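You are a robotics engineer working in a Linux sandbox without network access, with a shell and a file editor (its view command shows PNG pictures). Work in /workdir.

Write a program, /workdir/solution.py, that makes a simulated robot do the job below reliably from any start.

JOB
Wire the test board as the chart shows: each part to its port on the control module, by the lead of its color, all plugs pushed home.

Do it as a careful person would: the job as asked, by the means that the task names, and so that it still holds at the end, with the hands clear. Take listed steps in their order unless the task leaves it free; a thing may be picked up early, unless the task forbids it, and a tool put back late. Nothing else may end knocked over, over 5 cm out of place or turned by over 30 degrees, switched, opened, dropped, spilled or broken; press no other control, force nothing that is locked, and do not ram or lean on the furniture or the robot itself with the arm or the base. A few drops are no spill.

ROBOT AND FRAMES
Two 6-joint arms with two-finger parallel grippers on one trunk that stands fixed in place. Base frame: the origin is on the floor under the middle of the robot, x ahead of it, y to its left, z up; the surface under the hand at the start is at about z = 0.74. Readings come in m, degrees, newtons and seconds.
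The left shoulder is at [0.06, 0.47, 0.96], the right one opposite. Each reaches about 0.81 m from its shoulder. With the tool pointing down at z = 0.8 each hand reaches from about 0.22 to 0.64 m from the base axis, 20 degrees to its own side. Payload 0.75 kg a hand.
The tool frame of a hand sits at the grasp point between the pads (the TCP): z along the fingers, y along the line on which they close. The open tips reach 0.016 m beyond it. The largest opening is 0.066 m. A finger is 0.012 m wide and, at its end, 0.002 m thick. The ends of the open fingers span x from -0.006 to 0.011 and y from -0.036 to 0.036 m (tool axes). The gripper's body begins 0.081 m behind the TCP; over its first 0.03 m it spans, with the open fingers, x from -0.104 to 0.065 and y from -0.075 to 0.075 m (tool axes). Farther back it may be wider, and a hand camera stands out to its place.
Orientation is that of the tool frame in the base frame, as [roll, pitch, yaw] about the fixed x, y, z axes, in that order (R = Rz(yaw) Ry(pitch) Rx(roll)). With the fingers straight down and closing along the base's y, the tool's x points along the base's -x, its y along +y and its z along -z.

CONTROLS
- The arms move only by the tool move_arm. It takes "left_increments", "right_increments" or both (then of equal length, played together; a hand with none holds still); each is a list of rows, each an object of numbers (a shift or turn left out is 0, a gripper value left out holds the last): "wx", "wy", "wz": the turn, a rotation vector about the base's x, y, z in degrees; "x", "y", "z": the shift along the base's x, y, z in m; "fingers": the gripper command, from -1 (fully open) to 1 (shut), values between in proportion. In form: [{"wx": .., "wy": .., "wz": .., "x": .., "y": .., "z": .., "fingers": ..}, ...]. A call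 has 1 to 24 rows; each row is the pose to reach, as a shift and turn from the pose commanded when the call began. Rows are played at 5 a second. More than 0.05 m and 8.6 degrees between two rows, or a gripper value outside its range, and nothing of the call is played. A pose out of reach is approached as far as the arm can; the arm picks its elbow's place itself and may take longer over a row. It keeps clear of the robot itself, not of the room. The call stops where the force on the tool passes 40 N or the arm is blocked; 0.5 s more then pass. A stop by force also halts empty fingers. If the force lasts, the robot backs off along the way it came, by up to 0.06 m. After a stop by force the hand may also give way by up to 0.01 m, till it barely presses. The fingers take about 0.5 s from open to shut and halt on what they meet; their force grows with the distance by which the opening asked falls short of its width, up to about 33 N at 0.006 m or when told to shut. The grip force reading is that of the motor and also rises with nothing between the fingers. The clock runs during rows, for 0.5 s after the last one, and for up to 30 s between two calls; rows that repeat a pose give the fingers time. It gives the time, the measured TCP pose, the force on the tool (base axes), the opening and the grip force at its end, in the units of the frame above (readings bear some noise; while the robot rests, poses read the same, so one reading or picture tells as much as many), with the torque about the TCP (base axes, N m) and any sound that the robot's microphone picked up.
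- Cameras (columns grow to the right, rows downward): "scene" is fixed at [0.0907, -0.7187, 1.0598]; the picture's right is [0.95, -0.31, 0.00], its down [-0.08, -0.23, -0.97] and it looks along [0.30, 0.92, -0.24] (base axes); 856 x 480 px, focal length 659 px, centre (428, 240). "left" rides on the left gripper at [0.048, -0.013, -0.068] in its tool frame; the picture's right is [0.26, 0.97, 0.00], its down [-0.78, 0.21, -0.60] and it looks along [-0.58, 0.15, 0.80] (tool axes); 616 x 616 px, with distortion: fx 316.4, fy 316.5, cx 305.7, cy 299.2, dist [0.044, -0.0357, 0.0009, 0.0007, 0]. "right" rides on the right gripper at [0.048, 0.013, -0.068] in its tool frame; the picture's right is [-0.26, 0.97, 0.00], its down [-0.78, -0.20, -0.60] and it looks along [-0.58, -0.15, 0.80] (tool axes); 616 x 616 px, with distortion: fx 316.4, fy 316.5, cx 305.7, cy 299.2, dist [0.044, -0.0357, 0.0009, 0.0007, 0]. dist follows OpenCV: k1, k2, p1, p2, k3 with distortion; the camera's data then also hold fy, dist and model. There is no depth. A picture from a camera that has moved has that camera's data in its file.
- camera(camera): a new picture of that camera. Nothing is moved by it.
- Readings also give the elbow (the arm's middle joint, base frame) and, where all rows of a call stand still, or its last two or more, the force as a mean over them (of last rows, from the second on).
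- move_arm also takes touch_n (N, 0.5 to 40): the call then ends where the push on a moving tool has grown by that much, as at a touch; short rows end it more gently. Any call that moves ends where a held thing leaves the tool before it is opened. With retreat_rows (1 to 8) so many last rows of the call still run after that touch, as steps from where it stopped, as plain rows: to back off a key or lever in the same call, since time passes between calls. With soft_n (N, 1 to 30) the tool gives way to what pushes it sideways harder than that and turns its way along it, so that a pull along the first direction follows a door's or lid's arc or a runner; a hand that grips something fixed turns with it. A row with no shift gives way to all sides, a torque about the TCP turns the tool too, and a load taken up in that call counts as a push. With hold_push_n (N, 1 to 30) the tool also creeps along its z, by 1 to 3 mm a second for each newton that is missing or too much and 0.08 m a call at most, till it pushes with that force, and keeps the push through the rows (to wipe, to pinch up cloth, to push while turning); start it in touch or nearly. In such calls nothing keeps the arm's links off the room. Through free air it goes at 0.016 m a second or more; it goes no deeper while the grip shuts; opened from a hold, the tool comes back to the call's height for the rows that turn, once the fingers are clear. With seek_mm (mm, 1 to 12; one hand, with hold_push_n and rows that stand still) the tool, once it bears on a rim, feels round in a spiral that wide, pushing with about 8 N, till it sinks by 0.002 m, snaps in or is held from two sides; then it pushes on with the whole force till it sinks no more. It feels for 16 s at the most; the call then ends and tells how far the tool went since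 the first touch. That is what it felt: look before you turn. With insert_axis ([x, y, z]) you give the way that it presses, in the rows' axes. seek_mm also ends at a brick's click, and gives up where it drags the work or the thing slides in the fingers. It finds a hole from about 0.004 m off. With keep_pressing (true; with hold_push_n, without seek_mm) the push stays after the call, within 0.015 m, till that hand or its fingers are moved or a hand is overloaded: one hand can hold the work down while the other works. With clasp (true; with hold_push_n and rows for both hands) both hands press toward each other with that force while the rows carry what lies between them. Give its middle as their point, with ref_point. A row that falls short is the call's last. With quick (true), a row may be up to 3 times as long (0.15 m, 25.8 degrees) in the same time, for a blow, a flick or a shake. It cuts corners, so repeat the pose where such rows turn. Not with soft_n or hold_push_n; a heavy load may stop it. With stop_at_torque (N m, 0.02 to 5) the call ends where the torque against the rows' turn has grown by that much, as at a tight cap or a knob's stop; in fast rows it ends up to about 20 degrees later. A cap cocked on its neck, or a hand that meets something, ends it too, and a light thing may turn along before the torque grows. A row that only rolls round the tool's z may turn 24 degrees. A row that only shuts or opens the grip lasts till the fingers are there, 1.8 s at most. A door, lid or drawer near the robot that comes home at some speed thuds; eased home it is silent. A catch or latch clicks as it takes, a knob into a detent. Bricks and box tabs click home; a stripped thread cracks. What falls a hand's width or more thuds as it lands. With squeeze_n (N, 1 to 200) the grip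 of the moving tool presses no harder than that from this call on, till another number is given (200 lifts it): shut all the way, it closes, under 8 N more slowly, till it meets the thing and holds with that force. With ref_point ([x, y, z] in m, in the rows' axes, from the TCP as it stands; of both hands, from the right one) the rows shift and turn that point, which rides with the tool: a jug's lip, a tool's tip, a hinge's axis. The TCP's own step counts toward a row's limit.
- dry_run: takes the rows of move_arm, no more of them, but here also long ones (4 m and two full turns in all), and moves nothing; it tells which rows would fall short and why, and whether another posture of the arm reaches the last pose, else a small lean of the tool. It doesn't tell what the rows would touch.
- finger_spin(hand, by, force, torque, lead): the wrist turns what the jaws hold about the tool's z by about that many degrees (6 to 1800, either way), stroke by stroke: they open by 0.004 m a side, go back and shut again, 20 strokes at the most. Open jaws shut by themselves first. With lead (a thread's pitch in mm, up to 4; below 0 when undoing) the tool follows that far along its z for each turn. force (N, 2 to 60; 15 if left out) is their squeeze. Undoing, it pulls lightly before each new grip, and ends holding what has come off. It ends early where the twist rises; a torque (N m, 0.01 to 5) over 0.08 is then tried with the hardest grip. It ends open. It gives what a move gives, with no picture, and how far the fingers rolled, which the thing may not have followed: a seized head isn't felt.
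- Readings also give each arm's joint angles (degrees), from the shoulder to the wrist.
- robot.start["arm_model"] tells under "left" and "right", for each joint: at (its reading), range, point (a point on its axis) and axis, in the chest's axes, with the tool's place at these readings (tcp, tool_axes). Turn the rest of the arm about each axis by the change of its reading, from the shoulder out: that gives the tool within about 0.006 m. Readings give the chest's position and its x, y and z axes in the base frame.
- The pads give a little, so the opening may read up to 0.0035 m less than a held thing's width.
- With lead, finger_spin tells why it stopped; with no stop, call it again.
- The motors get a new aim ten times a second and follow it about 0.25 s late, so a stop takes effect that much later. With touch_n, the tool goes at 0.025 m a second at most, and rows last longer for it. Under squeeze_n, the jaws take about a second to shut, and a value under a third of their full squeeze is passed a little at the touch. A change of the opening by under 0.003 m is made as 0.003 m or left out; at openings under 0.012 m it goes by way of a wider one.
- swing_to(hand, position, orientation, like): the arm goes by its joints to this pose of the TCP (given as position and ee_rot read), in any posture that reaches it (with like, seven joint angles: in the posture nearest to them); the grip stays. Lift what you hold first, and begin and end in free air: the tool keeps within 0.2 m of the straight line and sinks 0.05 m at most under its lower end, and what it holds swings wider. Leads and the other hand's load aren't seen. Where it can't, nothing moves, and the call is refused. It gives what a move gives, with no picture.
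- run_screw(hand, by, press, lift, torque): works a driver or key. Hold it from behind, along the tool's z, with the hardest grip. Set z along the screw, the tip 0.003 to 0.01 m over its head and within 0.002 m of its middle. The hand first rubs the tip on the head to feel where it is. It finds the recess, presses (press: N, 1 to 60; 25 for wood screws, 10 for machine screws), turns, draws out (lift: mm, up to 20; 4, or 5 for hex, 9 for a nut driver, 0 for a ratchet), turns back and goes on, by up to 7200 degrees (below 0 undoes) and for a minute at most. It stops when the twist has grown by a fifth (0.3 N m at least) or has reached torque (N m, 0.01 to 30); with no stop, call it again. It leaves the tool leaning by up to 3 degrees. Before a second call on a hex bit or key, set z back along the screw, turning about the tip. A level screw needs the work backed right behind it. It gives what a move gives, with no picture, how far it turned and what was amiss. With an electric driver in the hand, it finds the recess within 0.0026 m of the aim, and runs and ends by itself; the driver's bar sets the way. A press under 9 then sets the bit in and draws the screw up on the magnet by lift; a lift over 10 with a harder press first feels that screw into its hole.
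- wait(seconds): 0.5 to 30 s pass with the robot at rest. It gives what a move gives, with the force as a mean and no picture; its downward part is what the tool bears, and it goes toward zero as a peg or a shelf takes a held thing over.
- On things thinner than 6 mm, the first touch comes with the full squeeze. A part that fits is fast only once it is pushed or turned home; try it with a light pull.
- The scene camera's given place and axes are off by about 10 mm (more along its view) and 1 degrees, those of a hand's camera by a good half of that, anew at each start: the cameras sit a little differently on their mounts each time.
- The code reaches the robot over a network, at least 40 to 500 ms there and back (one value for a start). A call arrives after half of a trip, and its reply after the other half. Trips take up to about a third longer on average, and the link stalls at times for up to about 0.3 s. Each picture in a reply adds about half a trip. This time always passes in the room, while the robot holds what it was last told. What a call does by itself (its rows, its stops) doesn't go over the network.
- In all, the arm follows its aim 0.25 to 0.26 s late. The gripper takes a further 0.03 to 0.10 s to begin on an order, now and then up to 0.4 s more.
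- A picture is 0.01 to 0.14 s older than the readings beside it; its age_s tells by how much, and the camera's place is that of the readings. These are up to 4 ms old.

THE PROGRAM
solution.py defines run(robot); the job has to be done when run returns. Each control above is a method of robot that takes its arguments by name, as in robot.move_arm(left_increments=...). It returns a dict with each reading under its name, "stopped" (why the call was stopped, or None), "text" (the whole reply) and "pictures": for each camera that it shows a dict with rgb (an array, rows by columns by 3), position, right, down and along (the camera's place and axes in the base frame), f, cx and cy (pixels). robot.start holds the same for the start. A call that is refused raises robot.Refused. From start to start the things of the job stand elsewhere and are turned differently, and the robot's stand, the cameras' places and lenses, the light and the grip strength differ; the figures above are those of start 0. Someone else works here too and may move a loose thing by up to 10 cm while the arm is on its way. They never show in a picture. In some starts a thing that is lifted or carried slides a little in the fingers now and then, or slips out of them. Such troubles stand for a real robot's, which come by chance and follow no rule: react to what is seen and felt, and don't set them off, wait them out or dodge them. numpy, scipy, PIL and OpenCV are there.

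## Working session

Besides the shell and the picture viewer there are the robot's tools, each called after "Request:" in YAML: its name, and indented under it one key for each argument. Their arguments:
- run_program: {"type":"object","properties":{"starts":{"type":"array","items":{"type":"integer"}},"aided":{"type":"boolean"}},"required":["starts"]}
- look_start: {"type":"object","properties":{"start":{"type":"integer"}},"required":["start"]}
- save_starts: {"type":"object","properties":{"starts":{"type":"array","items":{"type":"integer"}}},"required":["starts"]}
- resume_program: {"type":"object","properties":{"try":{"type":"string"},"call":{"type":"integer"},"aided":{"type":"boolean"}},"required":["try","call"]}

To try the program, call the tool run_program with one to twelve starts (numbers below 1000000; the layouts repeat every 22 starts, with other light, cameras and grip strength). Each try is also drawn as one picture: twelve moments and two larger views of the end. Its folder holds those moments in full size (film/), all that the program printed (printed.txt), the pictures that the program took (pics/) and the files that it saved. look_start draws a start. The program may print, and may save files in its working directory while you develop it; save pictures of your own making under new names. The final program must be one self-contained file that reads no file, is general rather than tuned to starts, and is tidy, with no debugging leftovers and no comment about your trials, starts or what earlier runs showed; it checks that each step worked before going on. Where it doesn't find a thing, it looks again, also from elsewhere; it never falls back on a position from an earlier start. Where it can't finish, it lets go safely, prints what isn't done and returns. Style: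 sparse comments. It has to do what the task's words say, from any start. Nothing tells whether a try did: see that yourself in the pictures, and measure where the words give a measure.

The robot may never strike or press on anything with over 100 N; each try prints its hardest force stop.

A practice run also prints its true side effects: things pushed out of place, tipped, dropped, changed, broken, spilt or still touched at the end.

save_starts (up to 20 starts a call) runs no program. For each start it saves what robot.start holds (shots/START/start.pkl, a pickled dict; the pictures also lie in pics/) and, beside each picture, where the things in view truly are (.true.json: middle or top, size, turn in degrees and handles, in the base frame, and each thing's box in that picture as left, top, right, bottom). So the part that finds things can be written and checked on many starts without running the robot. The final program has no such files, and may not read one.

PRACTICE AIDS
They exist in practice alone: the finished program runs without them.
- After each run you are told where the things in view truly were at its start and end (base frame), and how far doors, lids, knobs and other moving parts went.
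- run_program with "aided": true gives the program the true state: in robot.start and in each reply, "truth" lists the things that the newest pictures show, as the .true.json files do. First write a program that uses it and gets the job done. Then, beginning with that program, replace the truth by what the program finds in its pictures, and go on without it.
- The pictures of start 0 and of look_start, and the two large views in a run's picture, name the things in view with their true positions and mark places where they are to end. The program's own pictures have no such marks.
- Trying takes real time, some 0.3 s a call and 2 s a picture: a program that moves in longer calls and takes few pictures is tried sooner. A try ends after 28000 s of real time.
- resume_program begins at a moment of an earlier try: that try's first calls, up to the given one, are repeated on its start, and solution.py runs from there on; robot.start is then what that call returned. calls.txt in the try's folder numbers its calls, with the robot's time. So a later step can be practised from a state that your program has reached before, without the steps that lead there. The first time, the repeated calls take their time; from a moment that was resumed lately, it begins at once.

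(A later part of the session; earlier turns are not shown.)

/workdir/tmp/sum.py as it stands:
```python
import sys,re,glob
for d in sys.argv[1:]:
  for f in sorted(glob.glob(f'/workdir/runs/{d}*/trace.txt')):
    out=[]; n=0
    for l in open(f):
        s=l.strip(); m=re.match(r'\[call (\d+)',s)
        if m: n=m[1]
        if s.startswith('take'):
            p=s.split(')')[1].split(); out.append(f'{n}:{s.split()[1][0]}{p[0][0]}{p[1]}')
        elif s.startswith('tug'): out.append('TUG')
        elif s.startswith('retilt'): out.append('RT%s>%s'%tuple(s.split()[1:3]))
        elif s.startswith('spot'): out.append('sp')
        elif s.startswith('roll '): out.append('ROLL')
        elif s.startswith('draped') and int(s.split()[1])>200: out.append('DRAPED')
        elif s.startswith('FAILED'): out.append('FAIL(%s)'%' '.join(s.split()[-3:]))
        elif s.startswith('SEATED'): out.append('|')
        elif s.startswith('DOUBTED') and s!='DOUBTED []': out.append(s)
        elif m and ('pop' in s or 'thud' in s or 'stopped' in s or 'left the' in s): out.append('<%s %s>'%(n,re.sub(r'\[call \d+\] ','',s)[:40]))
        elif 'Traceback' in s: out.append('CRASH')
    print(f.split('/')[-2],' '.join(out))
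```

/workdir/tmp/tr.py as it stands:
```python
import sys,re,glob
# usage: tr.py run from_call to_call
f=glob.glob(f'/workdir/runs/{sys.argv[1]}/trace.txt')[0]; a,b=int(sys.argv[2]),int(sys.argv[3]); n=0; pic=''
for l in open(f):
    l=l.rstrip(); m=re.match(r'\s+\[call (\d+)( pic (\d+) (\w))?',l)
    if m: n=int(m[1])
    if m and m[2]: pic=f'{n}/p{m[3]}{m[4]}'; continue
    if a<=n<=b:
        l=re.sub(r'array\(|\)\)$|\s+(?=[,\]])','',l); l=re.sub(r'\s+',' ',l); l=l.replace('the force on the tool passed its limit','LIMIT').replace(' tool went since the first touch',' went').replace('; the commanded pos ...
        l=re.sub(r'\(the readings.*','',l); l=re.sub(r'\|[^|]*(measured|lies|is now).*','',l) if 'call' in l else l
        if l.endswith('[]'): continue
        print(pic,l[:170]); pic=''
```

Request:
run_program:
  starts: [71,80,82,66,68,81,84,86,87,67,76,75]
  aided: true

```text
start 71: the program ran to its end; ended at 751 s after 364 calls; force stops 0; side effects: none; picture: runs/026_start71/film.png
truly, at the start (base frame, m): yellow lead middle [0.217, 0.1, 0.743]; yellow plug middle [0.223, 0.306, 0.748], turned -2.0 degrees; yellow plug middle [0.212, -0.106, 0.748], turned 178.0 degrees; red lead middle [0.368, 0.285, 0.743]; red plug middle [0.396, 0.489, 0.748], turned -7.0 degrees; red plug middle [0.349, 0.08, 0.748], turned 174.0 degrees; white lead middle [0.295, 0.137, 0.743]; white plug middle [0.313, 0.342, 0.748], turned -5.0 degrees; white plug middle [0.277, -0.068, 0.748], turned 175.0 degrees; blue lead middle [0.403, 0.089, 0.743]; blue plug middle [0.384, 0.293, 0.748], turned 2.0 degrees; blue plug middle [0.424, -0.116, 0.748], turned -174.0 degrees; green lead middle [0.391, 0.086, 0.744]; green plug middle [0.429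, 0.285, 0.748], turned 0.0 degrees; green plug middle [0.349, -0.113, 0.748], turned 176.0 degrees; thumb nut middle [0.51, 0.641, 0.864], turned -90.0 degrees
truly, at the end (base frame, m): yellow lead middle [0.382, 0.051, 0.76]; yellow plug middle [0.491, 0.09, 0.78], turned -90.0 degrees; yellow plug middle [0.491, 0.025, 0.78], turned -89.0 degrees; red lead middle [0.398, 0.272, 0.759]; red plug middle [0.491, 0.395, 0.78], turned -88.0 degrees; red plug middle [0.491, 0.17, 0.78], turned -90.0 degrees; white lead middle [0.398, 0.009, 0.759]; white plug middle [0.491, 0.13, 0.78], turned -89.0 degrees; white plug middle [0.491, -0.105, 0.78], turned -91.0 degrees; blue lead middle [0.399, 0.252, 0.763]; blue plug middle [0.491, 0.315, 0.78], turned -90.0 degrees; blue plug middle [0.491, 0.25, 0.78], turned -90.0 degrees; green lead middle [0.403, 0.086, 0.758]; green plug middle [0.491, 0.21, 0.78], turned -90.0 degrees; green plug middle [0.491, -0.04, 0.78], turned -91.0 degrees; thumb nut middle [0.51, 0.641, 0.864], turned -90.0 degrees
All ten plugs are home.

start 80: the program ran to its end; ended at 729 s after 371 calls; force stops 0; side effects: none; picture: runs/026_start80/film.png
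truly, at the start (base frame, m): yellow lead middle [0.388, 0.261, 0.743]; yellow plug middle [0.358, 0.465, 0.748], turned 7.0 degrees; yellow plug middle [0.412, 0.056, 0.748], turned -175.0 degrees; red lead middle [0.404, 0.287, 0.745]; red plug middle [0.421, 0.485, 0.748], turned 14.0 degrees; red plug middle [0.32, 0.102, 0.748], turned 154.0 degrees; white lead middle [0.364, 0.188, 0.743]; white plug middle [0.312, 0.386, 0.748], turned 20.0 degrees; white plug middle [0.371, -0.016, 0.748], turned 173.0 degrees; blue lead middle [0.377, 0.121, 0.746]; blue plug middle [0.361, 0.325, 0.748], turned 2.0 degrees; blue plug middle [0.409, -0.082, 0.748], turned -170.0 degrees; green lead middle [0.45, 0.099, 0.743]; green plug middle [0.442, 0.305, 0.748], turned 2.0 degrees; green plug middle [0.459, -0.107, 0.748], turned -178.0 degrees
truly, at the end (base frame, m): yellow lead middle [0.432, 0.07, 0.759]; yellow plug middle [0.541, 0.091, 0.78], turned -91.0 degrees; yellow plug middle [0.54, 0.026, 0.78], turned -92.0 degrees; red lead middle [0.455, 0.266, 0.757]; red plug middle [0.541, 0.395, 0.78], turned -89.0 degrees; red plug middle [0.541, 0.17, 0.78], turned -89.0 degrees; white lead middle [0.473, 0.044, 0.767]; white plug middle [0.541, 0.13, 0.78], turned -90.0 degrees; white plug middle [0.541, -0.105, 0.78], turned -91.0 degrees; blue lead middle [0.431, 0.278, 0.761]; blue plug middle [0.54, 0.315, 0.78], turned -87.0 degrees; blue plug middle [0.541, 0.25, 0.78], turned -90.0 degrees; green lead middle [0.453, 0.083, 0.757]; green plug middle [0.541, 0.21, 0.78], turned -90.0 degrees; green plug middle [0.541, -0.04, 0.78], turned -91.0 degrees; thumb nut middle [0.56, 0.641, 0.864], turned -90.0 degrees
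All ten plugs are home.
FAILED blue port 1 the fingers did not get down

start 82: the program ran to its end; ended at 978 s after 435 calls; force stops 1, the hardest at 43 N; side effects: none; picture: runs/026_start82/film.png
truly, at the start (base frame, m): yellow lead middle [0.23, 0.217, 0.743]; yellow plug middle [0.243, 0.423, 0.748], turned -4.0 degrees; yellow plug middle [0.218, 0.011, 0.748], turned 177.0 degrees; red lead middle [0.308, 0.239, 0.743]; red plug middle [0.32, 0.444, 0.748], turned -6.0 degrees; red plug middle [0.301, 0.034, 0.748], turned 177.0 degrees; white lead middle [0.286, 0.116, 0.744]; white plug middle [0.339, 0.315, 0.748], turned -21.0 degrees; white plug middle [0.253, -0.087, 0.748], turned 169.0 degrees; blue lead middle [0.35, 0.08, 0.743]; blue plug middle [0.378, 0.284, 0.748], turned -8.0 degrees; blue plug middle [0.323, -0.124, 0.748], turned 172.0 degrees; green lead middle [0.406, 0.182, 0.743]; green plug middle [0.387, 0.387, 0.748], turned 5.0 degrees; green plug middle [0.424, -0.023, 0.748], turned -175.0 degrees; thumb nut middle [0.51, 0.641, 0.864], turned -90.0 degrees
truly, at the end (base frame, m): yellow lead middle [0.382, 0.051, 0.761]; yellow plug middle [0.491, 0.09, 0.78], turned -90.0 degrees; yellow plug middle [0.491, 0.025, 0.78], turned -90.0 degrees; red lead middle [0.394, 0.286, 0.766]; red plug middle [0.491, 0.395, 0.78], turned -90.0 degrees; red plug middle [0.491, 0.17, 0.78], turned -90.0 degrees; white lead middle [0.398, 0.01, 0.76]; white plug middle [0.491, 0.13, 0.78], turned -89.0 degrees; white plug middle [0.491, -0.105, 0.78], turned -90.0 degrees; blue lead middle [0.382, 0.282, 0.759]; blue plug middle [0.491, 0.315, 0.78], turned -92.0 degrees; blue plug middle [0.491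, 0.249, 0.78], turned -88.0 degrees; green lead middle [0.402, 0.084, 0.759]; green plug middle [0.491, 0.21, 0.78], turned -89.0 degrees; green plug middle [0.491, -0.04, 0.78], turned -91.0 degrees; thumb nut middle [0.51, 0.641, 0.864], turned -90.0 degrees
All ten plugs are home.
FAILED green port 2 the fingers did not get down ; FAILED yellow door switch the fingers did not close on the right thing

start 66: the program ran to its end; ended at 805 s after 421 calls; force stops 3, the hardest at 57 N; side effects: none; picture: runs/026_start66/film.png
truly, at the start (base frame, m): yellow lead middle [0.215, 0.031, 0.743]; yellow plug middle [0.212, 0.237, 0.748], turned 1.0 degrees; yellow plug middle [0.217, -0.175, 0.748], turned -179.0 degrees; red lead middle [0.318, 0.19, 0.743]; red plug middle [0.332, 0.396, 0.748], turned -3.0 degrees; red plug middle [0.308, -0.015, 0.748], turned 176.0 degrees; white lead middle [0.384, 0.036, 0.743]; white plug middle [0.42, 0.238, 0.748], turned -19.0 degrees; white plug middle [0.388, -0.168, 0.748], turned -176.0 degrees; blue lead middle [0.349, 0.033, 0.743]; blue plug middle [0.373, 0.237, 0.748], turned 0.0 degrees; blue plug middle [0.33, -0.172, 0.748], turned 179.0 degrees; green lead middle [0.407, 0.114, 0.743]; green plug middle [0.386, 0.319, 0.748], turned 6.0 degrees; green plug middle [0.428, -0.091, 0.748], turned -174.0 degrees; thumb nut middle [0.51, 0.591, 0.864], turned -90.0 degrees
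truly, at the end (base frame, m): yellow lead middle [0.382, 0.001, 0.761]; yellow plug middle [0.491, 0.04, 0.78], turned -91.0 degrees; yellow plug middle [0.491, -0.025, 0.78], turned -89.0 degrees; red lead middle [0.396, 0.235, 0.76]; red plug middle [0.491, 0.345, 0.78], turned -90.0 degrees; red plug middle [0.491, 0.12, 0.78], turned -90.0 degrees; white lead middle [0.4, -0.036, 0.76]; white plug middle [0.491, 0.08, 0.78], turned -89.0 degrees; white plug middle [0.491, -0.155, 0.78], turned -92.0 degrees; blue lead middle [0.382, 0.239, 0.76]; blue plug middle [0.49, 0.266, 0.78], turned -92.0 degrees; blue plug middle [0.491, 0.2, 0.78], turned -89.0 degrees; green lead middle [0.406, 0.026, 0.759]; green plug middle [0.491, 0.16, 0.78], turned -89.0 degrees; green plug middle [0.491, -0.09, 0.78], turned -90.0 degrees; thumb nut middle [0.51, 0.591, 0.864], turned -90.0 degrees
All ten plugs are home.
FAILED green wash motor the plug did not go home ; FAILED blue port 1 the fingers did not get down ; FAILED yellow door switch the fingers did not close on the right thing

start 68: the program ran to its end; ended at 725 s after 347 calls; force stops 0; side effects: none; picture: runs/026_start68/film.png
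truly, at the start (base frame, m): yellow lead middle [0.248, 0.015, 0.743]; yellow plug middle [0.232, 0.22, 0.748], turned 5.0 degrees; yellow plug middle [0.267, -0.19, 0.748], turned -172.0 degrees; red lead middle [0.296, 0.124, 0.743]; red plug middle [0.346, 0.324, 0.748], turned -10.0 degrees; red plug middle [0.272, -0.079, 0.748], turned -176.0 degrees; white lead middle [0.321, 0.119, 0.745]; white plug middle [0.28, 0.321, 0.748], turned 10.0 degrees; white plug middle [0.338, -0.085, 0.748], turned 177.0 degrees; blue lead middle [0.362, -0.017, 0.743]; blue plug middle [0.396, 0.186, 0.748], turned -10.0 degrees; blue plug middle [0.324, -0.219, 0.748], turned 168.0 degrees; green lead middle [0.427, 0.076, 0.743]; green plug middle [0.412, 0.282, 0.748], turned 4.0 degrees; green plug middle [0.441, -0.129, 0.748], turned -176.0 degrees; scaled impeller middle [0.495, 0.45, 0.752], turned -70.0 degrees
truly, at the end (base frame, m): yellow lead middle [0.382, -0.05, 0.761]; yellow plug middle [0.491, -0.01, 0.78], turned -90.0 degrees; yellow plug middle [0.491, -0.075, 0.78], turned -89.0 degrees; red lead middle [0.394, 0.186, 0.766]; red plug middle [0.491, 0.295, 0.78], turned -90.0 degrees; red plug middle [0.491, 0.07, 0.78], turned -90.0 degrees; white lead middle [0.398, -0.09, 0.76]; white plug middle [0.491, 0.03, 0.78], turned -90.0 degrees; white plug middle [0.491, -0.205, 0.78], turned -90.0 degrees; blue lead middle [0.382, 0.184, 0.76]; blue plug middle [0.491, 0.215, 0.78], turned -90.0 degrees; blue plug middle [0.491, 0.15, 0.78], turned -90.0 degrees; green lead middle [0.402, -0.014, 0.759]; green plug middle [0.491, 0.11, 0.78], turned -90.0 degrees; green plug middle [0.491, -0.14, 0.78], turned -90.0 degrees; thumb nut middle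 [0.51, 0.541, 0.864], turned -90.0 degrees
All ten plugs are home.

start 81: the program ran to its end; ended at 7338 s after 4202 calls; force stops 4, the hardest at 45 N; side effects: none; picture: runs/026_start81/film.png
truly, at the start (base frame, m): yellow lead middle [0.305, 0.001, 0.743]; yellow plug middle [0.292, 0.206, 0.748], turned 6.0 degrees; yellow plug middle [0.338, -0.199, 0.748], turned -158.0 degrees; red lead middle [0.329, 0.081, 0.743]; red plug middle [0.322, 0.287, 0.748], turned 2.0 degrees; red plug middle [0.342, -0.124, 0.748], turned -174.0 degrees; white lead middle [0.433, 0.14, 0.744]; white plug middle [0.48, 0.34, 0.748], turned -11.0 degrees; white plug middle [0.369, -0.056, 0.748], turned 158.0 degrees; blue lead middle [0.394, -0.018, 0.743]; blue plug middle [0.36, 0.186, 0.748], turned 9.0 degrees; blue plug middle [0.427, -0.221, 0.748], turned -171.0 degrees; green lead middle [0.456, 0.009, 0.744]; green plug middle [0.424, 0.212, 0.748], turned 8.0 degrees; green plug middle [0.477, -0.196, 0.748], turned -177.0 degrees
truly, at the end (base frame, m): yellow lead middle [0.436, -0.028, 0.757]; yellow plug middle [0.54, -0.009, 0.78], turned -93.0 degrees; yellow plug middle [0.541, -0.075, 0.78], turned -88.0 degrees; red lead middle [0.361, 0.275, 0.752]; red plug middle [0.541, 0.296, 0.78], turned -92.0 degrees; red plug middle [0.308, 0.141, 0.748], turned -148.0 degrees; white lead middle [0.498, -0.068, 0.766]; white plug middle [0.54, 0.031, 0.78], turned -93.0 degrees; white plug middle [0.541, -0.205, 0.78], turned -91.0 degrees; blue lead middle [0.503, 0.115, 0.771]; blue plug middle [0.54, 0.214, 0.78], turned -87.0 degrees; blue plug middle [0.541, 0.15, 0.78], turned -91.0 degrees; green lead middle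 [0.449, -0.016, 0.762]; green plug middle [0.541, 0.11, 0.779], turned -90.0 degrees; green plug middle [0.54, -0.139, 0.78], turned -92.0 degrees; thumb nut middle [0.56, 0.541, 0.864], turned -90.0 degrees
Not done: red to port 3
FAILED green port 2 the fingers did not close on the right thing ; FAILED red port 3 the fingers did not close on the right thing ; FAILED red port 3 the plug did not go home ; FAILED red port 3 the plug did not go home

start 84: the program ran to its end; ended at 953 s after 492 calls; force stops 1, the hardest at 40 N; side effects: none; picture: runs/026_start84/film.png
truly, at the start (base frame, m): yellow lead middle [0.405, 0.149, 0.743]; yellow plug middle [0.405, 0.356, 0.748], turned -2.0 degrees; yellow plug middle [0.397, -0.057, 0.748], turned 173.0 degrees; red lead middle [0.349, 0.112, 0.743]; red plug middle [0.348, 0.318, 0.748], turned 0.0 degrees; red plug middle [0.349, -0.094, 0.748], turned -180.0 degrees; white lead middle [0.386, 0.008, 0.743]; white plug middle [0.389, 0.214, 0.748], turned 0.0 degrees; white plug middle [0.381, -0.198, 0.748], turned 179.0 degrees; blue lead middle [0.426, 0.09, 0.743]; blue plug middle [0.421, 0.296, 0.748], turned 3.0 degrees; blue plug middle [0.433, -0.116, 0.748], turned -175.0 degrees; green lead middle [0.464, 0.019, 0.743]; green plug middle [0.457, 0.225, 0.748], turned 2.0 degrees; green plug middle [0.47, -0.187, 0.748], turned -178.0 degrees
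truly, at the end (base frame, m): yellow lead middle [0.432, -0.051, 0.761]; yellow plug middle [0.54, -0.011, 0.78], turned -87.0 degrees; yellow plug middle [0.541, -0.075, 0.78], turned -88.0 degrees; red lead middle [0.444, 0.185, 0.764]; red plug middle [0.541, 0.295, 0.78], turned -90.0 degrees; red plug middle [0.541, 0.07, 0.78], turned -90.0 degrees; white lead middle [0.447, -0.089, 0.759]; white plug middle [0.541, 0.03, 0.78], turned -89.0 degrees; white plug middle [0.541, -0.204, 0.78], turned -91.0 degrees; blue lead middle [0.436, 0.166, 0.759]; blue plug middle [0.541, 0.216, 0.78], turned -91.0 degrees; blue plug middle [0.541, 0.15, 0.78], turned -88.0 degrees; green lead middle [0.453, -0.006, 0.758]; green plug middle [0.541, 0.11, 0.78], turned -90.0 degrees; green plug middle [0.54, -0.139, 0.78], turned -92.0 degrees; thumb nut middle [0.56, 0.541, 0.864], turned -90.0 degrees
All ten plugs are home.
FAILED blue port 1 the lead or the hand caught on something ; FAILED yellow door switch the fingers did not close on the right thing ; FAILED yellow port 5 the plug did not go home

start 86: the program ran to its end; ended at 762 s after 408 calls; force stops 0; side effects: none; picture: runs/026_start86/film.png
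truly, at the start (base frame, m): yellow lead middle [0.301, 0.044, 0.743]; yellow plug middle [0.303, 0.25, 0.748], turned -1.0 degrees; yellow plug middle [0.298, -0.162, 0.748], turned 179.0 degrees; red lead middle [0.324, 0.101, 0.743]; red plug middle [0.317, 0.307, 0.748], turned 2.0 degrees; red plug middle [0.32, -0.104, 0.748], turned 176.0 degrees; white lead middle [0.353, -0.025, 0.743]; white plug middle [0.361, 0.181, 0.748], turned -4.0 degrees; white plug middle [0.335, -0.23, 0.748], turned 171.0 degrees; blue lead middle [0.411, -0.016, 0.743]; blue plug middle [0.41, 0.19, 0.748], turned 0.0 degrees; blue plug middle [0.412, -0.222, 0.748], turned -180.0 degrees; green lead middle [0.48, 0.156, 0.743]; green plug middle [0.475, 0.362, 0.748], turned 1.0 degrees; green plug middle [0.485, -0.05, 0.748], turned -179.0 degrees; scaled impeller middle [0.545, 0.45, 0.752], turned -70.0 degrees
truly, at the end (base frame, m): yellow lead middle [0.432, -0.055, 0.76]; yellow plug middle [0.54, -0.01, 0.779], turned -88.0 degrees; yellow plug middle [0.541, -0.075, 0.78], turned -88.0 degrees; red lead middle [0.444, 0.185, 0.766]; red plug middle [0.541, 0.295, 0.78], turned -89.0 degrees; red plug middle [0.541, 0.07, 0.78], turned -90.0 degrees; white lead middle [0.448, -0.094, 0.759]; white plug middle [0.541, 0.03, 0.78], turned -90.0 degrees; white plug middle [0.541, -0.205, 0.78], turned -90.0 degrees; blue lead middle [0.432, 0.184, 0.76]; blue plug middle [0.541, 0.215, 0.78], turned -91.0 degrees; blue plug middle [0.541, 0.15, 0.78], turned -90.0 degrees; green lead middle [0.452, -0.017, 0.759]; green plug middle [0.541, 0.11, 0.78], turned -90.0 degrees; green plug middle [0.541, -0.14, 0.78], turned -90.0 degrees; thumb nut middle [0.56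, 0.541, 0.864], turned -90.0 degrees
All ten plugs are home.

start 87: the program ran to its end; ended at 696 s after 380 calls; force stops 0; side effects: none; picture: runs/026_start87/film.png
truly, at the start (base frame, m): yellow lead middle [0.279, 0.239, 0.743]; yellow plug middle [0.312, 0.439, 0.748], turned -2.0 degrees; yellow plug middle [0.263, 0.039, 0.748], turned -170.0 degrees; red lead middle [0.271, 0.081, 0.744]; red plug middle [0.246, 0.285, 0.748], turned 13.0 degrees; red plug middle [0.278, -0.125, 0.748], turned -179.0 degrees; white lead middle [0.308, 0.181, 0.744]; white plug middle [0.262, 0.38, 0.748], turned 20.0 degrees; white plug middle [0.336, -0.023, 0.748], turned -172.0 degrees; blue lead middle [0.384, 0.286, 0.744]; blue plug middle [0.399, 0.492, 0.748], turned -4.0 degrees; blue plug middle [0.368, 0.081, 0.748], turned 174.0 degrees; green lead middle [0.379, 0.135, 0.743]; green plug middle [0.333, 0.336, 0.748], turned 13.0 degrees; green plug middle [0.425, -0.066, 0.748], turned -167.0 degrees; thumb nut middle [0.51, 0.641, 0.864], turned -90.0 degrees
truly, at the end (base frame, m): yellow lead middle [0.382, 0.051, 0.76]; yellow plug middle [0.491, 0.09, 0.78], turned -90.0 degrees; yellow plug middle [0.49, 0.025, 0.78], turned -89.0 degrees; red lead middle [0.394, 0.285, 0.765]; red plug middle [0.49, 0.395, 0.78], turned -89.0 degrees; red plug middle [0.491, 0.17, 0.781], turned -90.0 degrees; white lead middle [0.398, 0.013, 0.76]; white plug middle [0.491, 0.13, 0.78], turned -90.0 degrees; white plug middle [0.491, -0.105, 0.78], turned -90.0 degrees; blue lead middle [0.392, 0.257, 0.759]; blue plug middle [0.491, 0.315, 0.78], turned -90.0 degrees; blue plug middle [0.491, 0.25, 0.78], turned -90.0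 degrees; green lead middle [0.408, 0.099, 0.762]; green plug middle [0.491, 0.21, 0.78], turned -90.0 degrees; green plug middle [0.491, -0.04, 0.78], turned -91.0 degrees; thumb nut middle [0.51, 0.641, 0.864], turned -90.0 degrees
All ten plugs are home.

start 67: the program ran to its end; ended at 700 s after 386 calls; force stops 0; side effects: none; picture: runs/026_start67/film.png
truly, at the start (base frame, m): yellow lead middle [0.324, 0.208, 0.743]; yellow plug middle [0.344, 0.412, 0.748], turned -4.0 degrees; yellow plug middle [0.29, 0.005, 0.748], turned 168.0 degrees; red lead middle [0.309, 0.049, 0.745]; red plug middle [0.291, 0.253, 0.748], turned 12.0 degrees; red plug middle [0.302, -0.157, 0.748], turned 176.0 degrees; white lead middle [0.433, 0.205, 0.743]; white plug middle [0.486, 0.403, 0.748], turned -14.0 degrees; white plug middle [0.412, 0.004, 0.748], turned -176.0 degrees; blue lead middle [0.379, 0.054, 0.743]; blue plug middle [0.406, 0.258, 0.748], turned -6.0 degrees; blue plug middle [0.359, -0.151, 0.748], turned 173.0 degrees; green lead middle [0.429, 0.139, 0.745]; green plug middle [0.413, 0.345, 0.748], turned 1.0 degrees; green plug middle [0.454, -0.065, 0.748], turned -174.0 degrees
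truly, at the end (base frame, m): yellow lead middle [0.432, 0.002, 0.76]; yellow plug middle [0.541, 0.04, 0.78], turned -91.0 degrees; yellow plug middle [0.541, -0.025, 0.78], turned -89.0 degrees; red lead middle [0.444, 0.235, 0.766]; red plug middle [0.541, 0.345, 0.78], turned -90.0 degrees; red plug middle [0.541, 0.12, 0.78], turned -90.0 degrees; white lead middle [0.45, -0.037, 0.76]; white plug middle [0.541, 0.08, 0.78], turned -90.0 degrees; white plug middle [0.541, -0.155, 0.78], turned -90.0 degrees; blue lead middle [0.432, 0.236, 0.76]; blue plug middle [0.541, 0.265, 0.78], turned -91.0 degrees; blue plug middle [0.541, 0.2, 0.78], turned -89.0 degrees; green lead middle [0.456, 0.026, 0.76]; green plug middle [0.541, 0.16, 0.78], turned -90.0 degrees; green plug middle [0.541, -0.09, 0.78], turned -91.0 degrees; thumb nut middle [0.56, 0.591, 0.864], turned -90.0 degrees
All ten plugs are home.
FAILED white sensor the fingers did not close on the right thing

start 76: the program ran to its end; ended at 734 s after 399 calls; force stops 0; side effects: none; picture: runs/026_start76/film.png
truly, at the start (base frame, m): yellow lead middle [0.289, 0.075, 0.744]; yellow plug middle [0.248, 0.275, 0.748], turned 17.0 degrees; yellow plug middle [0.354, -0.116, 0.748], turned -151.0 degrees; red lead middle [0.259, -0.036, 0.743]; red plug middle [0.267, 0.17, 0.748], turned -5.0 degrees; red plug middle [0.251, -0.241, 0.748], turned 178.0 degrees; white lead middle [0.321, -0.015, 0.743]; white plug middle [0.306, 0.188, 0.748], turned 11.0 degrees; white plug middle [0.319, -0.22, 0.748], turned -177.0 degrees; blue lead middle [0.353, 0.051, 0.743]; blue plug middle [0.308, 0.252, 0.748], turned 18.0 degrees; blue plug middle [0.394, -0.151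, 0.748], turned -168.0 degrees; green lead middle [0.42, -0.061, 0.743]; green plug middle [0.411, 0.145, 0.748], turned 2.0 degrees; green plug middle [0.429, -0.267, 0.748], turned -178.0 degrees
truly, at the end (base frame, m): yellow lead middle [0.382, -0.1, 0.761]; yellow plug middle [0.491, -0.06, 0.78], turned -90.0 degrees; yellow plug middle [0.491, -0.125, 0.78], turned -89.0 degrees; red lead middle [0.394, 0.136, 0.764]; red plug middle [0.491, 0.245, 0.78], turned -90.0 degrees; red plug middle [0.491, 0.02, 0.78], turned -91.0 degrees; white lead middle [0.398, -0.14, 0.76]; white plug middle [0.491, -0.02, 0.78], turned -90.0 degrees; white plug middle [0.491, -0.255, 0.78], turned -91.0 degrees; blue lead middle [0.392, 0.109, 0.758]; blue plug middle [0.491, 0.165, 0.78], turned -91.0 degrees; blue plug middle [0.491, 0.1, 0.78], turned -88.0 degrees; green lead middle [0.406, -0.052, 0.761]; green plug middle [0.491, 0.06, 0.78], turned -91.0 degrees; green plug middle [0.491, -0.189, 0.78], turned -92.0 degrees; thumb nut middle [0.51, 0.491, 0.864], turned -90.0 degrees
All ten plugs are home.

start 75: the program ran to its end; ended at 853 s after 400 calls; force stops 0; side effects: none; picture: runs/026_start75/film.png
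truly, at the start (base frame, m): yellow lead middle [0.248, 0.178, 0.744]; yellow plug middle [0.245, 0.384, 0.748], turned 0.0 degrees; yellow plug middle [0.245, -0.028, 0.748], turned 177.0 degrees; red lead middle [0.251, 0.103, 0.743]; red plug middle [0.283, 0.307, 0.748], turned -9.0 degrees; red plug middle [0.221, -0.101, 0.748], turned 174.0 degrees; white lead middle [0.357, 0.214, 0.743]; white plug middle [0.359, 0.42, 0.748], turned -1.0 degrees; white plug middle [0.354, 0.008, 0.748], turned 179.0 degrees; blue lead middle [0.374, 0.066, 0.743]; blue plug middle [0.388, 0.272, 0.748], turned -4.0 degrees; blue plug middle [0.361, -0.14, 0.748], turned 176.0 degrees; green lead middle [0.426, 0.177, 0.743]; green plug middle [0.437, 0.383, 0.748], turned -3.0 degrees; green plug middle [0.416, -0.029, 0.748], turned 177.0 degrees; scaled impeller middle [0.495, 0.55, 0.752], turned -70.0 degrees
truly, at the end (base frame, m): yellow lead middle [0.394, 0.088, 0.761]; yellow plug middle [0.491, 0.09, 0.78], turned -90.0 degrees; yellow plug middle [0.491, 0.025, 0.78], turned -90.0 degrees; red lead middle [0.41, 0.255, 0.77]; red plug middle [0.491, 0.395, 0.78], turned -88.0 degrees; red plug middle [0.491, 0.169, 0.78], turned -88.0 degrees; white lead middle [0.398, 0.01, 0.758]; white plug middle [0.491, 0.13, 0.78], turned -89.0 degrees; white plug middle [0.491, -0.105, 0.78], turned -90.0 degrees; blue lead middle [0.382, 0.284, 0.761]; blue plug middle [0.491, 0.315, 0.78], turned -91.0 degrees; blue plug middle [0.491, 0.25, 0.78], turned -88.0 degrees; green lead middle [0.433, 0.105, 0.757]; green plug middle [0.491, 0.21, 0.78], turned -91.0 degrees; green plug middle [0.491, -0.04, 0.78], turned -91.0 degrees; scaled impeller middle [0.495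, 0.55, 0.752], turned -70.0 degrees
All ten plugs are home.
FAILED red heater the plug slipped out ; FAILED red heater the plug slipped out
```

```bash
cd /workdir && cp -r src old/src_026 && python3 tmp/sum.py 026 | cut -c1-2500
```

```text
026_start66 46:gr10 <66 stopped in row 10 (right hand): the arm > <67 stopped in row 7 (right hand): the force> <68 stopped in row 8 (right hand): the force> FAIL(not go home) sp 77:gr40 | 103:gl20 sp RT16>20 | 137:bl20 | 173:bl20 FAIL(not get down) 185:bl40 | 212:wr20 | 238:wl20 | 263:rl20 | 289:rl20 | 315:yN{} TUG <320 stopped in row 1 (right hand): the force> FAIL(the right thing) 325:yr0 sp RT0>40 | 359:yN{} TUG 369:yl35 |
026_start67 46:gr-10 sp RT-11>25 | 81:gl20 | 106:bl20 | 132:bl20 | 158:wr-20 FAIL(the right thing) 170:wl40 sp 188:wr15 | 216:wl30 | 241:rl20 | 265:rl20 | 291:yr-10 sp RT-11>40 <322 heard: snap | stopped in row 9 (right ha> | 329:yl15 sp RT16>40 DRAPED |
026_start68 46:gr15 | 72:gl20 | 97:bl20 | 123:bl35 | 150:wr20 | 178:wl30 | 203:rl20 | 228:rl20 | 254:yr-5 sp RT-6>20 | 290:yN{} TUG 300:yr35 |
026_start71 46:gr25 | 72:gl20 | 97:bl20 | 125:bl20 TUG 139:bl20 | 165:wr20 | 191:wl20 | 216:rl20 | 243:rl20 | 269:yN{} TUG 281:yl40 | 309:yN{} TUG 319:yl20 |
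026_start75 42:gr-10 sp RT-11>30 | 78:gl20 TUG 92:gl20 | 117:bl20 | 142:bl20 TUG 155:bl20 | 181:wr-15 sp RT-15>20 | 220:wl20 | 245:rl20 <252 stopped in row 4 (left hand): the held t> FAIL(plug slipped out) 256:rl10 <263 stopped in row 4 (left hand): the held t> FAIL(plug slipped out) 267:rl15 TUG 277:rl15 | 302:rl20 | 328:yl40 | 354:yl20 |
026_start76 46:gr20 | 72:gl20 | 98:bl20 | 125:br20 TUG 137:br20 sp 152:bl25 TUG 166:bl35 | 203:wr20 | 230:wr40 | 257:rl-15 | 283:rl40 | 311:yr20 | 337:yl10 sp 352:yr20 |
026_start80 48:gr0 sp RT0>40 | 85:gl20 | 110:bl20 | 134:bl20 FAIL(not get down) 144:bl40 | 170:wr-5 sp RT-7>25 187:wr25 | 213:wl20 | 238:rl20 | 265:rl20 | 292:yl40 | 325:yl35 |
026_start81 46:gr20 | 72:gl25 FAIL(the right thing) 83:gl20 sp 98:gl35 sp 113:gl20 sp 170:gl40 sp 186:gl40 sp 244:gl40 sp 259:gl35 sp 317:gl40 sp 333:gl35 sp 390:bl20 sp 405:bl20 sp 420:bl20 sp 476:bl20 sp 491:bl20 | 526:bl30 TUG 539:bl35 sp 555:bl20 sp 570:bl20 sp 628:bl20 sp 643:bl20 | 678:wr-5 DRAPED sp RT-17>20 695:wr20 | 722:wl20 DRAPED sp 741:wl15 sp 756:wl20 sp RT20>40 sp 782:wl40 sp 799:wl40 <848 stopped in row 9 (left hand): the arm wa> <849 heard: snap | stopped in row 8 (left han> | 855:rl20 sp 870:rl20 sp 885:rl20 DRAPED DRAPED DRAPED sp 949:rl20 sp 964:rl20 sp 1021:rl20 sp 1036:rl20 sp 1092:rl20 sp 1107:rl20 sp 1163:rl20 sp 1179:rl40 DRAPED DRAPED sp 1201:rl40 <1207 stopped in row 1 (left hand): the force > FAIL(the right thing) 1212:rl30 sp 1227:rl30 <1259 stopped in row 10 (left hand): the arm w> <1260 stopped in row 9 (left hand): the arm wa> <1261 stopped in row 9 (left hand): the arm wa> FAIL(not go home) sp 1270:rl35 TUG 1280:rl10 DRAPED sp 1298:rl-5 sp 1313:rl-5 sp RT-5>40 DRAPED DRAPED sp 1342:rl30 sp 1357:rl30 <1407 stopped in row 10 (left hand): the arm w> <1408 stopped in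 row 9 (left hand): the arm wa> <1409 stopped in row 9 (left hand): the arm wa> <1410 stopped in row 6 (left hand): the force > FAIL(not go home) sp 1419:yr30 | 1445:yl20 sp 1460:yr20 sp RT21>40 | 1517:gl30 DRAPED sp 1532:gl20 sp 1589:gl40 sp 1604:gl40 sp 1660:gl40 sp 1675:gl40 sp 1733:gl40 sp 1750:gl40 sp 1809:gl40 sp 1825:gl35 sp 1883:rl20 sp 1939:rl20 <1944 stopped in row 4 (left hand): the force > <1963 stopped in row 15 (left hand): the force> sp 2118:rl20 sp 2133:rl20 sp 2189:rl20 sp 2204:rl15 | 2240:rl0 sp 2256:rl-10 sp 2273:rl-10 sp RT-10>40 DRAPED DRAPED sp 2304:rl-15 sp 2319:rl-15 sp RT-15>40 sp 2344:rl-15 sp 2359:rl-15 sp RT-15>40 2378:rl-15 sp 2393:rl-15 sp 2408:rl-15 sp RT-15>40 2443:gl40 DRAPED sp 2461:gl40 sp 2518:gl40 sp 2533:gl40 sp 2594:gl40 sp 2610:gl40 sp 2666:gl40 sp 2682:gl40 sp 2740:gl40 sp 2756:gl40 sp 2815:rl-15 sp 2830:rl-15 sp 2845:rl-15 sp RT-15>40 sp 2870:rl-15 sp 2885:rl-15 sp RT-15>40 sp 2910:rl-15 sp 2925:rl-15 sp RT-15>40 sp 2950:rl-15 sp 2965:rl-15 sp RT-15>40 sp 2990:rl-15 sp 3023:gl40 sp 3038:gl40 sp 3099:gl40 sp 3114:gl40 sp 3171:gl40 sp 3188:gl40 sp 3244:gl40 sp 3260:gl40 sp 3317:gl40 sp 3333:gl40 sp 3389:rl-15 sp RT-15>40 sp 3414:rl-15 sp 3429:rl-15 sp RT-15>40 sp 3454:rl-15 sp 3469:rl-15 sp RT-15>40 sp 3494:rl-15 sp 3509:rl-15 sp RT-15>40 sp 3534:rl-15 sp 3549:rl-15 sp RT-15>40 sp 3575:rl-15 sp 3608:gl40 sp 3624:gl40 sp 3681:g
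026_start82 40:gr-15 sp RT-15>30 | 76:gl20 FAIL(not get down) 86:gl40 | 112:bl20 | 138:bl20 | 166:wl25 sp 184:wl25 sp 202:wl25 sp 220:wr-20 sp RT-21>20 | 255:wl20 TUG 268:wl20 | 293:rl20 | 318:rl20 | 343:yN{} TUG <348 stopped in row 1 (left hand): the force > FAIL(the right thing) 353:yN{} TUG 363:yl40 | 390:yl25 |
026_start84 40:gr15 | 67:gl20 | 106:bl20 | 132:br10 sp <142 stopped in row 8 (right hand): the arm w> FAIL(caught on something) sp 150:bl40 TUG 167:br-20 sp 182:bl20 | 209:wr20 | 236:wl20 sp RT19>40 | 271:rl20 | 296:rl35 | 322:yr0 FAIL(the right thing) 333:yr-20 TUG 348:yr-20 sp RT-19>35 | 386:yl20 sp 402:yr20 sp RT21>40 <436 stopped in row 7 (right hand): the force> FAIL(not go home) sp 445:yr40 |
026_start86 50:gr-20 sp RT-24>20 68:gr15 | 96:gl20 | 121:bl20 | 146:br15 sp 161:bl20 | 187:wr20 | 213:wl20 sp RT19>40 | 248:rl20 | 274:rl40 | 308:yr35 | 334:yl20 sp 350:yr20 sp RT20>40 <380 stopped in row 8 (right hand): the arm w> <381 heard: snap | stopped in row 8 (right ha> |
026_start87 46:gr0 sp RT0>35 | 82:gl20 | 107:bl20 | 132:bl20 | 176:wr10 | 202:wl-5 TUG 215:wl20 | 240:rl40 sp RT39>20 | 274:rl20 | 299:yN{} TUG 309:yl40 | 335:yl20 |
```

```bash
cd /workdir && sed -n 1,60p runs/026_start81/trace.txt | grep -E "mount|board|dead" | cut -c1-220; python3 tmp/tr.py 026_start81 44 175 | cut -c1-200 | grep -v "look \|sees\|checkpoint" | head -120
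```

```text
mount left 0.81 [  0.1  -0.2  -0.1   9.   -0.7 -10.6]
dead band left [0.09, 0.63, 0.28, 0.06, 0.09, 0.22] [0.1, 0.12, 0.16, 0.11, 0.13, 0.18]
mount right 0.99 [-0.2 -0.3 -0.  -1.  -0.8 -2.4]
dead band right [0.04, 0.84, 0.52, 0.13, 0.3, 0.06] [0.04, 0.08, 0.17, 0.08, 0.11, 0.09]
board [542.5  68.1 768.8  -0.5] [-0.8 -0.6  1.7 -1.  -1.7 -5.3 -0.2  0.7  0.   1.9  0.7  1.9]
  board (125, 0.8, (17, 27)) plug [  0.7   0.4   0.3 -33.4  -0.   -0.5]
  board (149, 0.89, (18, 18)) plug [ -0.3   0.2  -0.3 -26.4   0.4   2.5]
  board (165, 0.88, (18, 18)) plug [  0.4   0.    0.2 -20.5   1.8  -0. ]
  take green (469 -189 738 | r0 p-0 h-88) right 20 for wash motor
48/p11r  refit 0.97 True (470 -192 736 | r-1 p-1 h-88) [ 0.9 -2.3 -2.]
  place (0.0, 20, (None, 0.03, 0)) (0.0, 20)
50/p12r  refit 0.85 True (470 -191 736 | r-1 p-1 h-88) [-0.1 0.2 0.5]
  miss [-0.7 -0.6 -0.7] [1.2, 1.6, 5.1]
  grip 0.0169
54/p13r  in hand 0.88 [(49, 59), (21, 21)] [ 0.1 -1. -0.4 -0.2 -0.3 1.9]
  draped 0
  pad [-15.3 0.2 -1.1] ease 8.0
56/p14r  in hand 0.94 [(53, 58), (21, 21)] [ 0.1 0.2 -0.3 -0.1 -0. -0.]
  board (125, 0.8, (17, 27)) plug [ 0.7 0.4 0.3 -33.4 -0. -0.5]
  pad [-15.3 0.1 -1.1] ease 8.0
58/p15r  in hand 0.95 [(54, 58), (21, 21)] [ 0.1 0. -0.1 0.2 -0.1 -0.1]
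  board (149, 0.89, (18, 18)) plug [ -0.3 0.2 -0.3 -26.4 0.4 2.5]
  pad [-15.4 0.2 -1.] ease 8.0
60/p16r  in hand 0.91 [(52, 59), (21, 21)] [ 0.1 -0.1 0.2 0.1 0.1 -0.]
  board (165, 0.88, (18, 18)) plug [ 0.4 0. 0.2 -20.5 1.8 -0.]
  press 5 [ 3.3 0.7 -0.3] [-0.1 0. 0.] [-5.2, 0.5, 0.1] 56.4
  press 6 [ 3.7 0.5 -0.4] [-0.1 -0.2 0.5] [4.2, 8.8, -4.2] 56.3
  press 11 [ 6.3 0.6 -0.6] [ 0.1 -0.2 0.8] [-1.7, 7.4, -4.4] 56.6
  [call 65] heard: snap
  press 16 [10.8 0.4 -0.4] [-0. -0.3 0.5] [-5.4, 7.2, -7.4] 57.2
  press 18 [11.2 0.2 -0.5] [ 0.1 -0.3 0.4] [-7.0, 7.0, -7.6] 57.2
 SEATED green wash motor 145
  take green (427 189 737 | r-1 p-1 h86) left 25 for port 2
74/p18l  refit 0.87 True (421 191 738 | r0 p1 h86) [-5.9 2.1 0.3]
  place (0.0, 25, (None, 0.0245, 0)) (0.75, 25)
76/p19l  refit 0.79 True (423 190 739 | r5 p1 h86) [ 1.1 -0.3 1.4]
  miss [ 2. -1.4 3.3] [1.3, -1.7, 11.6]
  grip 0.0227
 FAILED green port 2 the fingers did not close on the right thing
  take green (422 188 737 | r-0 p-1 h87) left 20 for port 2
85/p21l  refit 0.81 True (416 190 737 | r1 p1 h87) [-5.9 2.1 -0.1]
  place (0.0, 20, (None, 0.03, 0)) (0.0, 20)
87/p22l  refit 0.9 True (416 190 737 | r2 p0 h87) [0. 0.3 0.2]
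  miss [-0.1 -2.2 4.6] [-2.9, -0.5, 18.8]
  grip 0.0169
91/p23l  in hand 0.33 [(18, 58), (8, 21)] [ 0.1 9.1 0.1 -9. -0. 2.2]
  draped 44
  spot (405 155 738 | r0 p0 h66) 0
  miss [-0.5 0.3 4.1] [-5.4, 5.4, 8.0]
  take green (405 155 737 | r-0 p-1 h67) left 35 for port 2
100/p25l  refit 0.9 True (402 162 738 | r1 p0 h67) [-2.8 6.6 0.5]
  place (0.0, 35, (None, 0.03, 0)) (0.0, 35)
102/p26l  refit 0.88 True (402 162 738 | r0 p-0 h67) [ 0.2 -0.2 0.7]
  miss [ 0.5 -3.5 3.9] [1.3, -5.5, 11.8]
  grip 0.0175
106/p27l  in hand 0.3 [(17, 56), (6, 21)] [-0. 5.2 0.1 -5.1 0. 1.]
  draped 2
  spot (465 140 738 | r0 p0 h46) -1.9
  miss [ 0.7 -1.5 3.5] [-8.1, 9.6, 9.2]
  take green (467 137 736 | r-0 p-1 h48) left 20 for port 2
115/p29l  refit 0.78 True (464 142 736 | r1 p0 h49) [-3.4 5.5 -0.8]
  place (0.0, 20, (None, 0.03, 0)) (0.0, 20)
117/p30l  refit 0.84 True (464 142 737 | r1 p1 h49) [ 0. -0.1 0.8]
  miss [-2.7 -1.5 4.4] [-14.0, 11.5, 14.3]
  grip 0.0173
121/p31l  in hand 0.38 [(21, 59), (9, 21)] [-0.1 5.3 -0. -3.9 -0. 2.8]
  draped 7
  pad [-15.5 0. 0.5] ease 7.5
123/p32l  in hand 0.33 [(25, 58), (1, 21)] [ 0.1 0.9 0.1 -4.2 -0.2 3.9]
  board (131, 0.7, (20, 30)) plug [ -1.3 0.7 -0.4 -35.9 -7.1 6.8]
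  pad [-15.5 0. 0.5] ease 7.5
125/p33l  in hand 0.38 [(20, 59), (10, 21)] [-0. 5.6 -0. -4. -0.2 3.7]
  board (118, 0.71, (19, 30)) plug [ 0.2 -0.1 0.1 -27.7 0.5 -1.1]
  pad [-15.5 0. 0.5] ease 7.5
127/p34l  in hand 0.42 [(24, 59), (10, 21)] [-0. 6.1 0. -4. -0.1 3.3]
  board (124, 0.75, (15, 16)) plug [ 0.3 0.3 -0.3 -18.2 0.8 -0.8]
  press 5 [-1.4 -2.9 -1.5] [ 0.1 0.3 -0.4] [-13.0, 6.3, 0.4] 61.0
  press 6 [-1.4 -3.5 -2.] [ 0.2 0.1 -0.2] [-15.5, 8.1, 1.2] 61.1
  press 6 [-1.3 -3.9 -1.8] [ 0. 0.1 -0.4] [-13.9, 7.1, 0.4] 61.1
134/p35l  in hand 0.42 [(32, 58), (1, 21)] [ 0.1 0.8 0.2 -4.6 -0.1 3.5]
  board (119, 0.73, (20, 30)) plug [ 0.2 0.2 -0.1 -21.5 -6. -4.9]
  press 5 [-1.4 -1.3 0.9] [-0.1 0.3 -0.2] [-8.0, 3.1, 1.3] 60.5
  press 6 [-1.3 -1.3 0.3] [-0.1 0. -0.5] [-9.1, 1.9, -0.7] 60.4
  press 6 [-1.3 -0.8 0.] [-0. 0. -0.] [-6.5, 0.1, 1.5] 60.5
141/p36l  in hand 0.39 [(29, 58), (2, 21)] [ 0.1 0.1 0.1 -4.7 -0.1 3.8]
  board (124, 0.67, (18, 29)) plug [ 0.2 0.6 0.2 -23.3 0.4 0.]
  press 5 [-1.2 -2.8 -1.3] [ 0.5 0.3 -0.3] [-14.0, 5.8, 3.0] 61.4
  press 6 [-1.1 -3.7 -2.2] [ 0.3 0.2 -0.1] [-15.9, 7.0, 1.3] 61.5
  press 6 [-1.2 -4.7 -3.7] [ 0.3 0.1 -0.1] [-14.0, 7.0, 0.6] 61.8
148/p37l  in hand 0.41 [(30, 58), (2, 21)] [ 0.1 1.1 0.1 -4.7 -0.1 3.5]
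  board (107, 0.7, (10, 20)) plug [ 0.5 0. 0.3 -22.6 -5. -9.3]
  press 5 [-0.9 -1.8 2.7] [-0.2 0.1 0.5] [-14.2, 5.8, 4.1] 60.4
  press 6 [-0.8 -3.2 2.1] [-0.2 0.2 0.3] [-19.9, 11.0, 3.6] 60.6
  press 6 [ 1.9 -5.4 3.] [-0.4 -0.7 -0.3] [-3.2, -1.6, -1.9] 60.7
  press 11 [ 3.3 -5.6 2.9] [-0.1 -0.6 -0.8] [-15.9, 4.9, -1.1] 61.0
156/p38l  in hand 0.43 [(33, 58), (1, 21)] [-0.1 2.2 0.1 -4.8 -0. 3.]
  board (135, 0.71, (13, 13)) plug [ -0.3 -0.9 -0.9 -22.9 -7.1 4.5]
  press 5 [-1.1 -1.8 -0.7] [ 0.2 0.5 -0.2] [-13.9, 6.2, -0.1] 61.3
  press 6 [-1.2 -2.8 -1.3] [-0.2 0.2 0.2] [-12.0, 4.8, 2.0] 61.3
  press 6 [-1. -3.8 -2.1] [ 0.2 0.3 -0.2] [-12.5, 4.4, 1.2] 61.6
163/p39l  in hand 0.38 [(29, 58), (1, 21)] [ 0. 1.3 0.1 -4.8 -0.1 3.4]
  spot (465 79 738 | r0 p0 h-20) 0
  miss [ 0.3 -0.2 3.6] [-6.9, 7.1, 8.3]
  take green (462 135 737 | r1 p-0 h41) left 40 for port 2
172/p41l  refit 0.84 True (461 142 737 | r1 p1 h41) [-0.6 7.1 0.3]
  place (0.0, 40, (11.5, 0.03, 0)) (3.0, 40)
174/p42l  refit 0.87 True (460 141 738 | r0 p1 h41) [-0.6 -1.6 0.9]
  miss [-4.2 -3.1 3.1] [-10.9, 9.3, 10.8]
  grip 0.0173
```

```bash
cd /workdir && grep -h "^mount" runs/0[12][0-9]_*/trace.txt | sort -u | sort -k3,3 | head -40; grep -h "^mount" runs/0[12][0-9]_*/trace.txt | sort -u | tr -d '[]' | awk '{for(i=4;i<=9;i++){s[i]+=$i;q[i]+=$i*$i};n++} END{for(i=4;i<=9;i++) printf "%.2f/%.2f ",s[i]/n,sqrt(q[i]/n-(s[i]/n)^2); print n}'; ls runs/026_start81 runs/026_start81/pics | head -30; ls shots | head -50
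```

```text
mount left 0.81 [  0.1  -0.2  -0.1   9.   -0.7 -10.6]
mount left 0.81 [-0.   0.1  0.4  3.  -2.7  5.4]
mount left 0.82 [-0.1  0.1  0.3  5.  -1.4 -8.2]
mount left 0.83 [ 0.  -0.1  0.  -4.9  6.1 11.5]
mount left 0.85 [ 0.3 -0.   0.1  5.1  0.6 -1. ]
mount left 0.85 [-0.1 -0.  -0.  -8.4  1.4  8.3]
mount right 0.87 [-0.3 -0.   0.6  1.9  1.3  2. ]
mount left 0.88 [-0.3 -0.3  0.3 -1.2  3.8 -3. ]
mount right 0.89 [  0.3   0.1  -0.3   4.8  -7.  -17.9]
mount left 0.9 [ 0.3 -0.1 -0.3 -7.2  1.6  8.3]
mount left 0.92 [ 0.  -0.1 -0.2 -6.6  0.6 10.8]
mount left 0.92 [-0.4  0.1  0.1 -1.5  3.2 -4.6]
mount right 0.92 [ 0.3 -0.  -0.2 -7.1 -2.2  6.7]
mount left 0.93 [ -0.   -0.1   0.6 -12.3  -1.2  22. ]
mount left 0.93 [ 0.   0.1  0.   0.3 -3.1  1.8]
mount left 0.93 [ 0.   0.1  0.1  4.9  4.3 -7.8]
mount right 0.93 [ 0.1 -0.3 -0.1 -2.3  0.7 -9.1]
mount right 0.93 [-0.  -0.   0.1 -2.5 -2.6 -0.7]
mount right 0.93 [-0.1  0.2 -0.   4.9 -2.5 -4.7]
mount left 0.94 [ 0.2 -0.1 -0.1 -8.   0.3  0.6]
mount left 0.94 [-0.  -0.1  0.1 -1.7  1.3 -1. ]
mount left 0.94 [-0.  -0.1  0.5  8.  -1.3 -8.8]
mount left 0.95 [ 0.1 -0.1 -0.  -2.7 -3.4  3.6]
mount left 0.95 [-0.1  0.1  0.1 -2.1 -0.   2.2]
mount left 0.95 [-0.3 -0.1  0.4 -1.2  5.4 -7.4]
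mount right 0.95 [ -0.1   0.1  -0.3   2.3   2.7 -10.4]
mount right 0.95 [ 0.  -0.2 -0.1 -3.2  0.3  1.7]
mount right 0.95 [ 0.3 -0.3 -0.4 -4.7 -3.1 -5.1]
mount left 0.96 [ 0.  -0.2  0.2 -4.3 -1.2  4.2]
mount left 0.96 [-0.1 -0.2  0.3 -3.7  0.5  6.5]
mount left 0.96 [-0.1 -0.3  0.1 -4.8  5.3  2.1]
mount left 0.96 [-0.3 -0.   0.5 -1.   4.7  2.1]
mount left 0.96 [-0.3 -0.   0.5 -4.6 -6.4  5.2]
mount right 0.96 [ 0.3 -0.  -0.3  2.3  0.8  3.1]
mount right 0.96 [-0.1  0.2 -0.1  6.1 -1.9 -0.4]
mount left 0.98 [ -0.3  -0.2   0.3 -10.3   2.5   3.4]
mount left 0.98 [ 0.   0.   0.3 -1.6 -2.6  5.5]
mount left 0.98 [ 0.1 -0.1  0.3 -6.  -4.8 -4.1]
mount left 0.98 [ 0.1 -0.2  0.  -6.4 -1.8  6.4]
mount left 0.98 [-0.   0.1  0.3 -3.2 -1.2  5.6]
-0.02/0.18 -0.01/0.16 0.03/0.30 -0.65/5.16 -0.08/3.78 1.01/6.64 104
runs/026_start81:
calls.txt
film
film.png
log.pkl
pics
printed.txt
solution.py
states.pkl
trace.txt

runs/026_start81/pics:
000_left.json
000_left.png
000_right.json
000_right.png
000_scene.json
000_scene.png
004_left.json
004_left.png
006_left.json
006_left.png
009_left.json
009_left.png
023_right.json
023_right.png
026_right.json
026_right.png
028_right.json
028_right.png
0
1
10
11
12
13
14
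15
16
17
18
19
2
20
21
22
23
3
4
5
6
7
8
9
```

Request:
save_starts:
  starts: [81]

```text
shots/81: start.pkl, pics/000_scene.true.json, pics/000_right.true.json, pics/000_left.true.json
```

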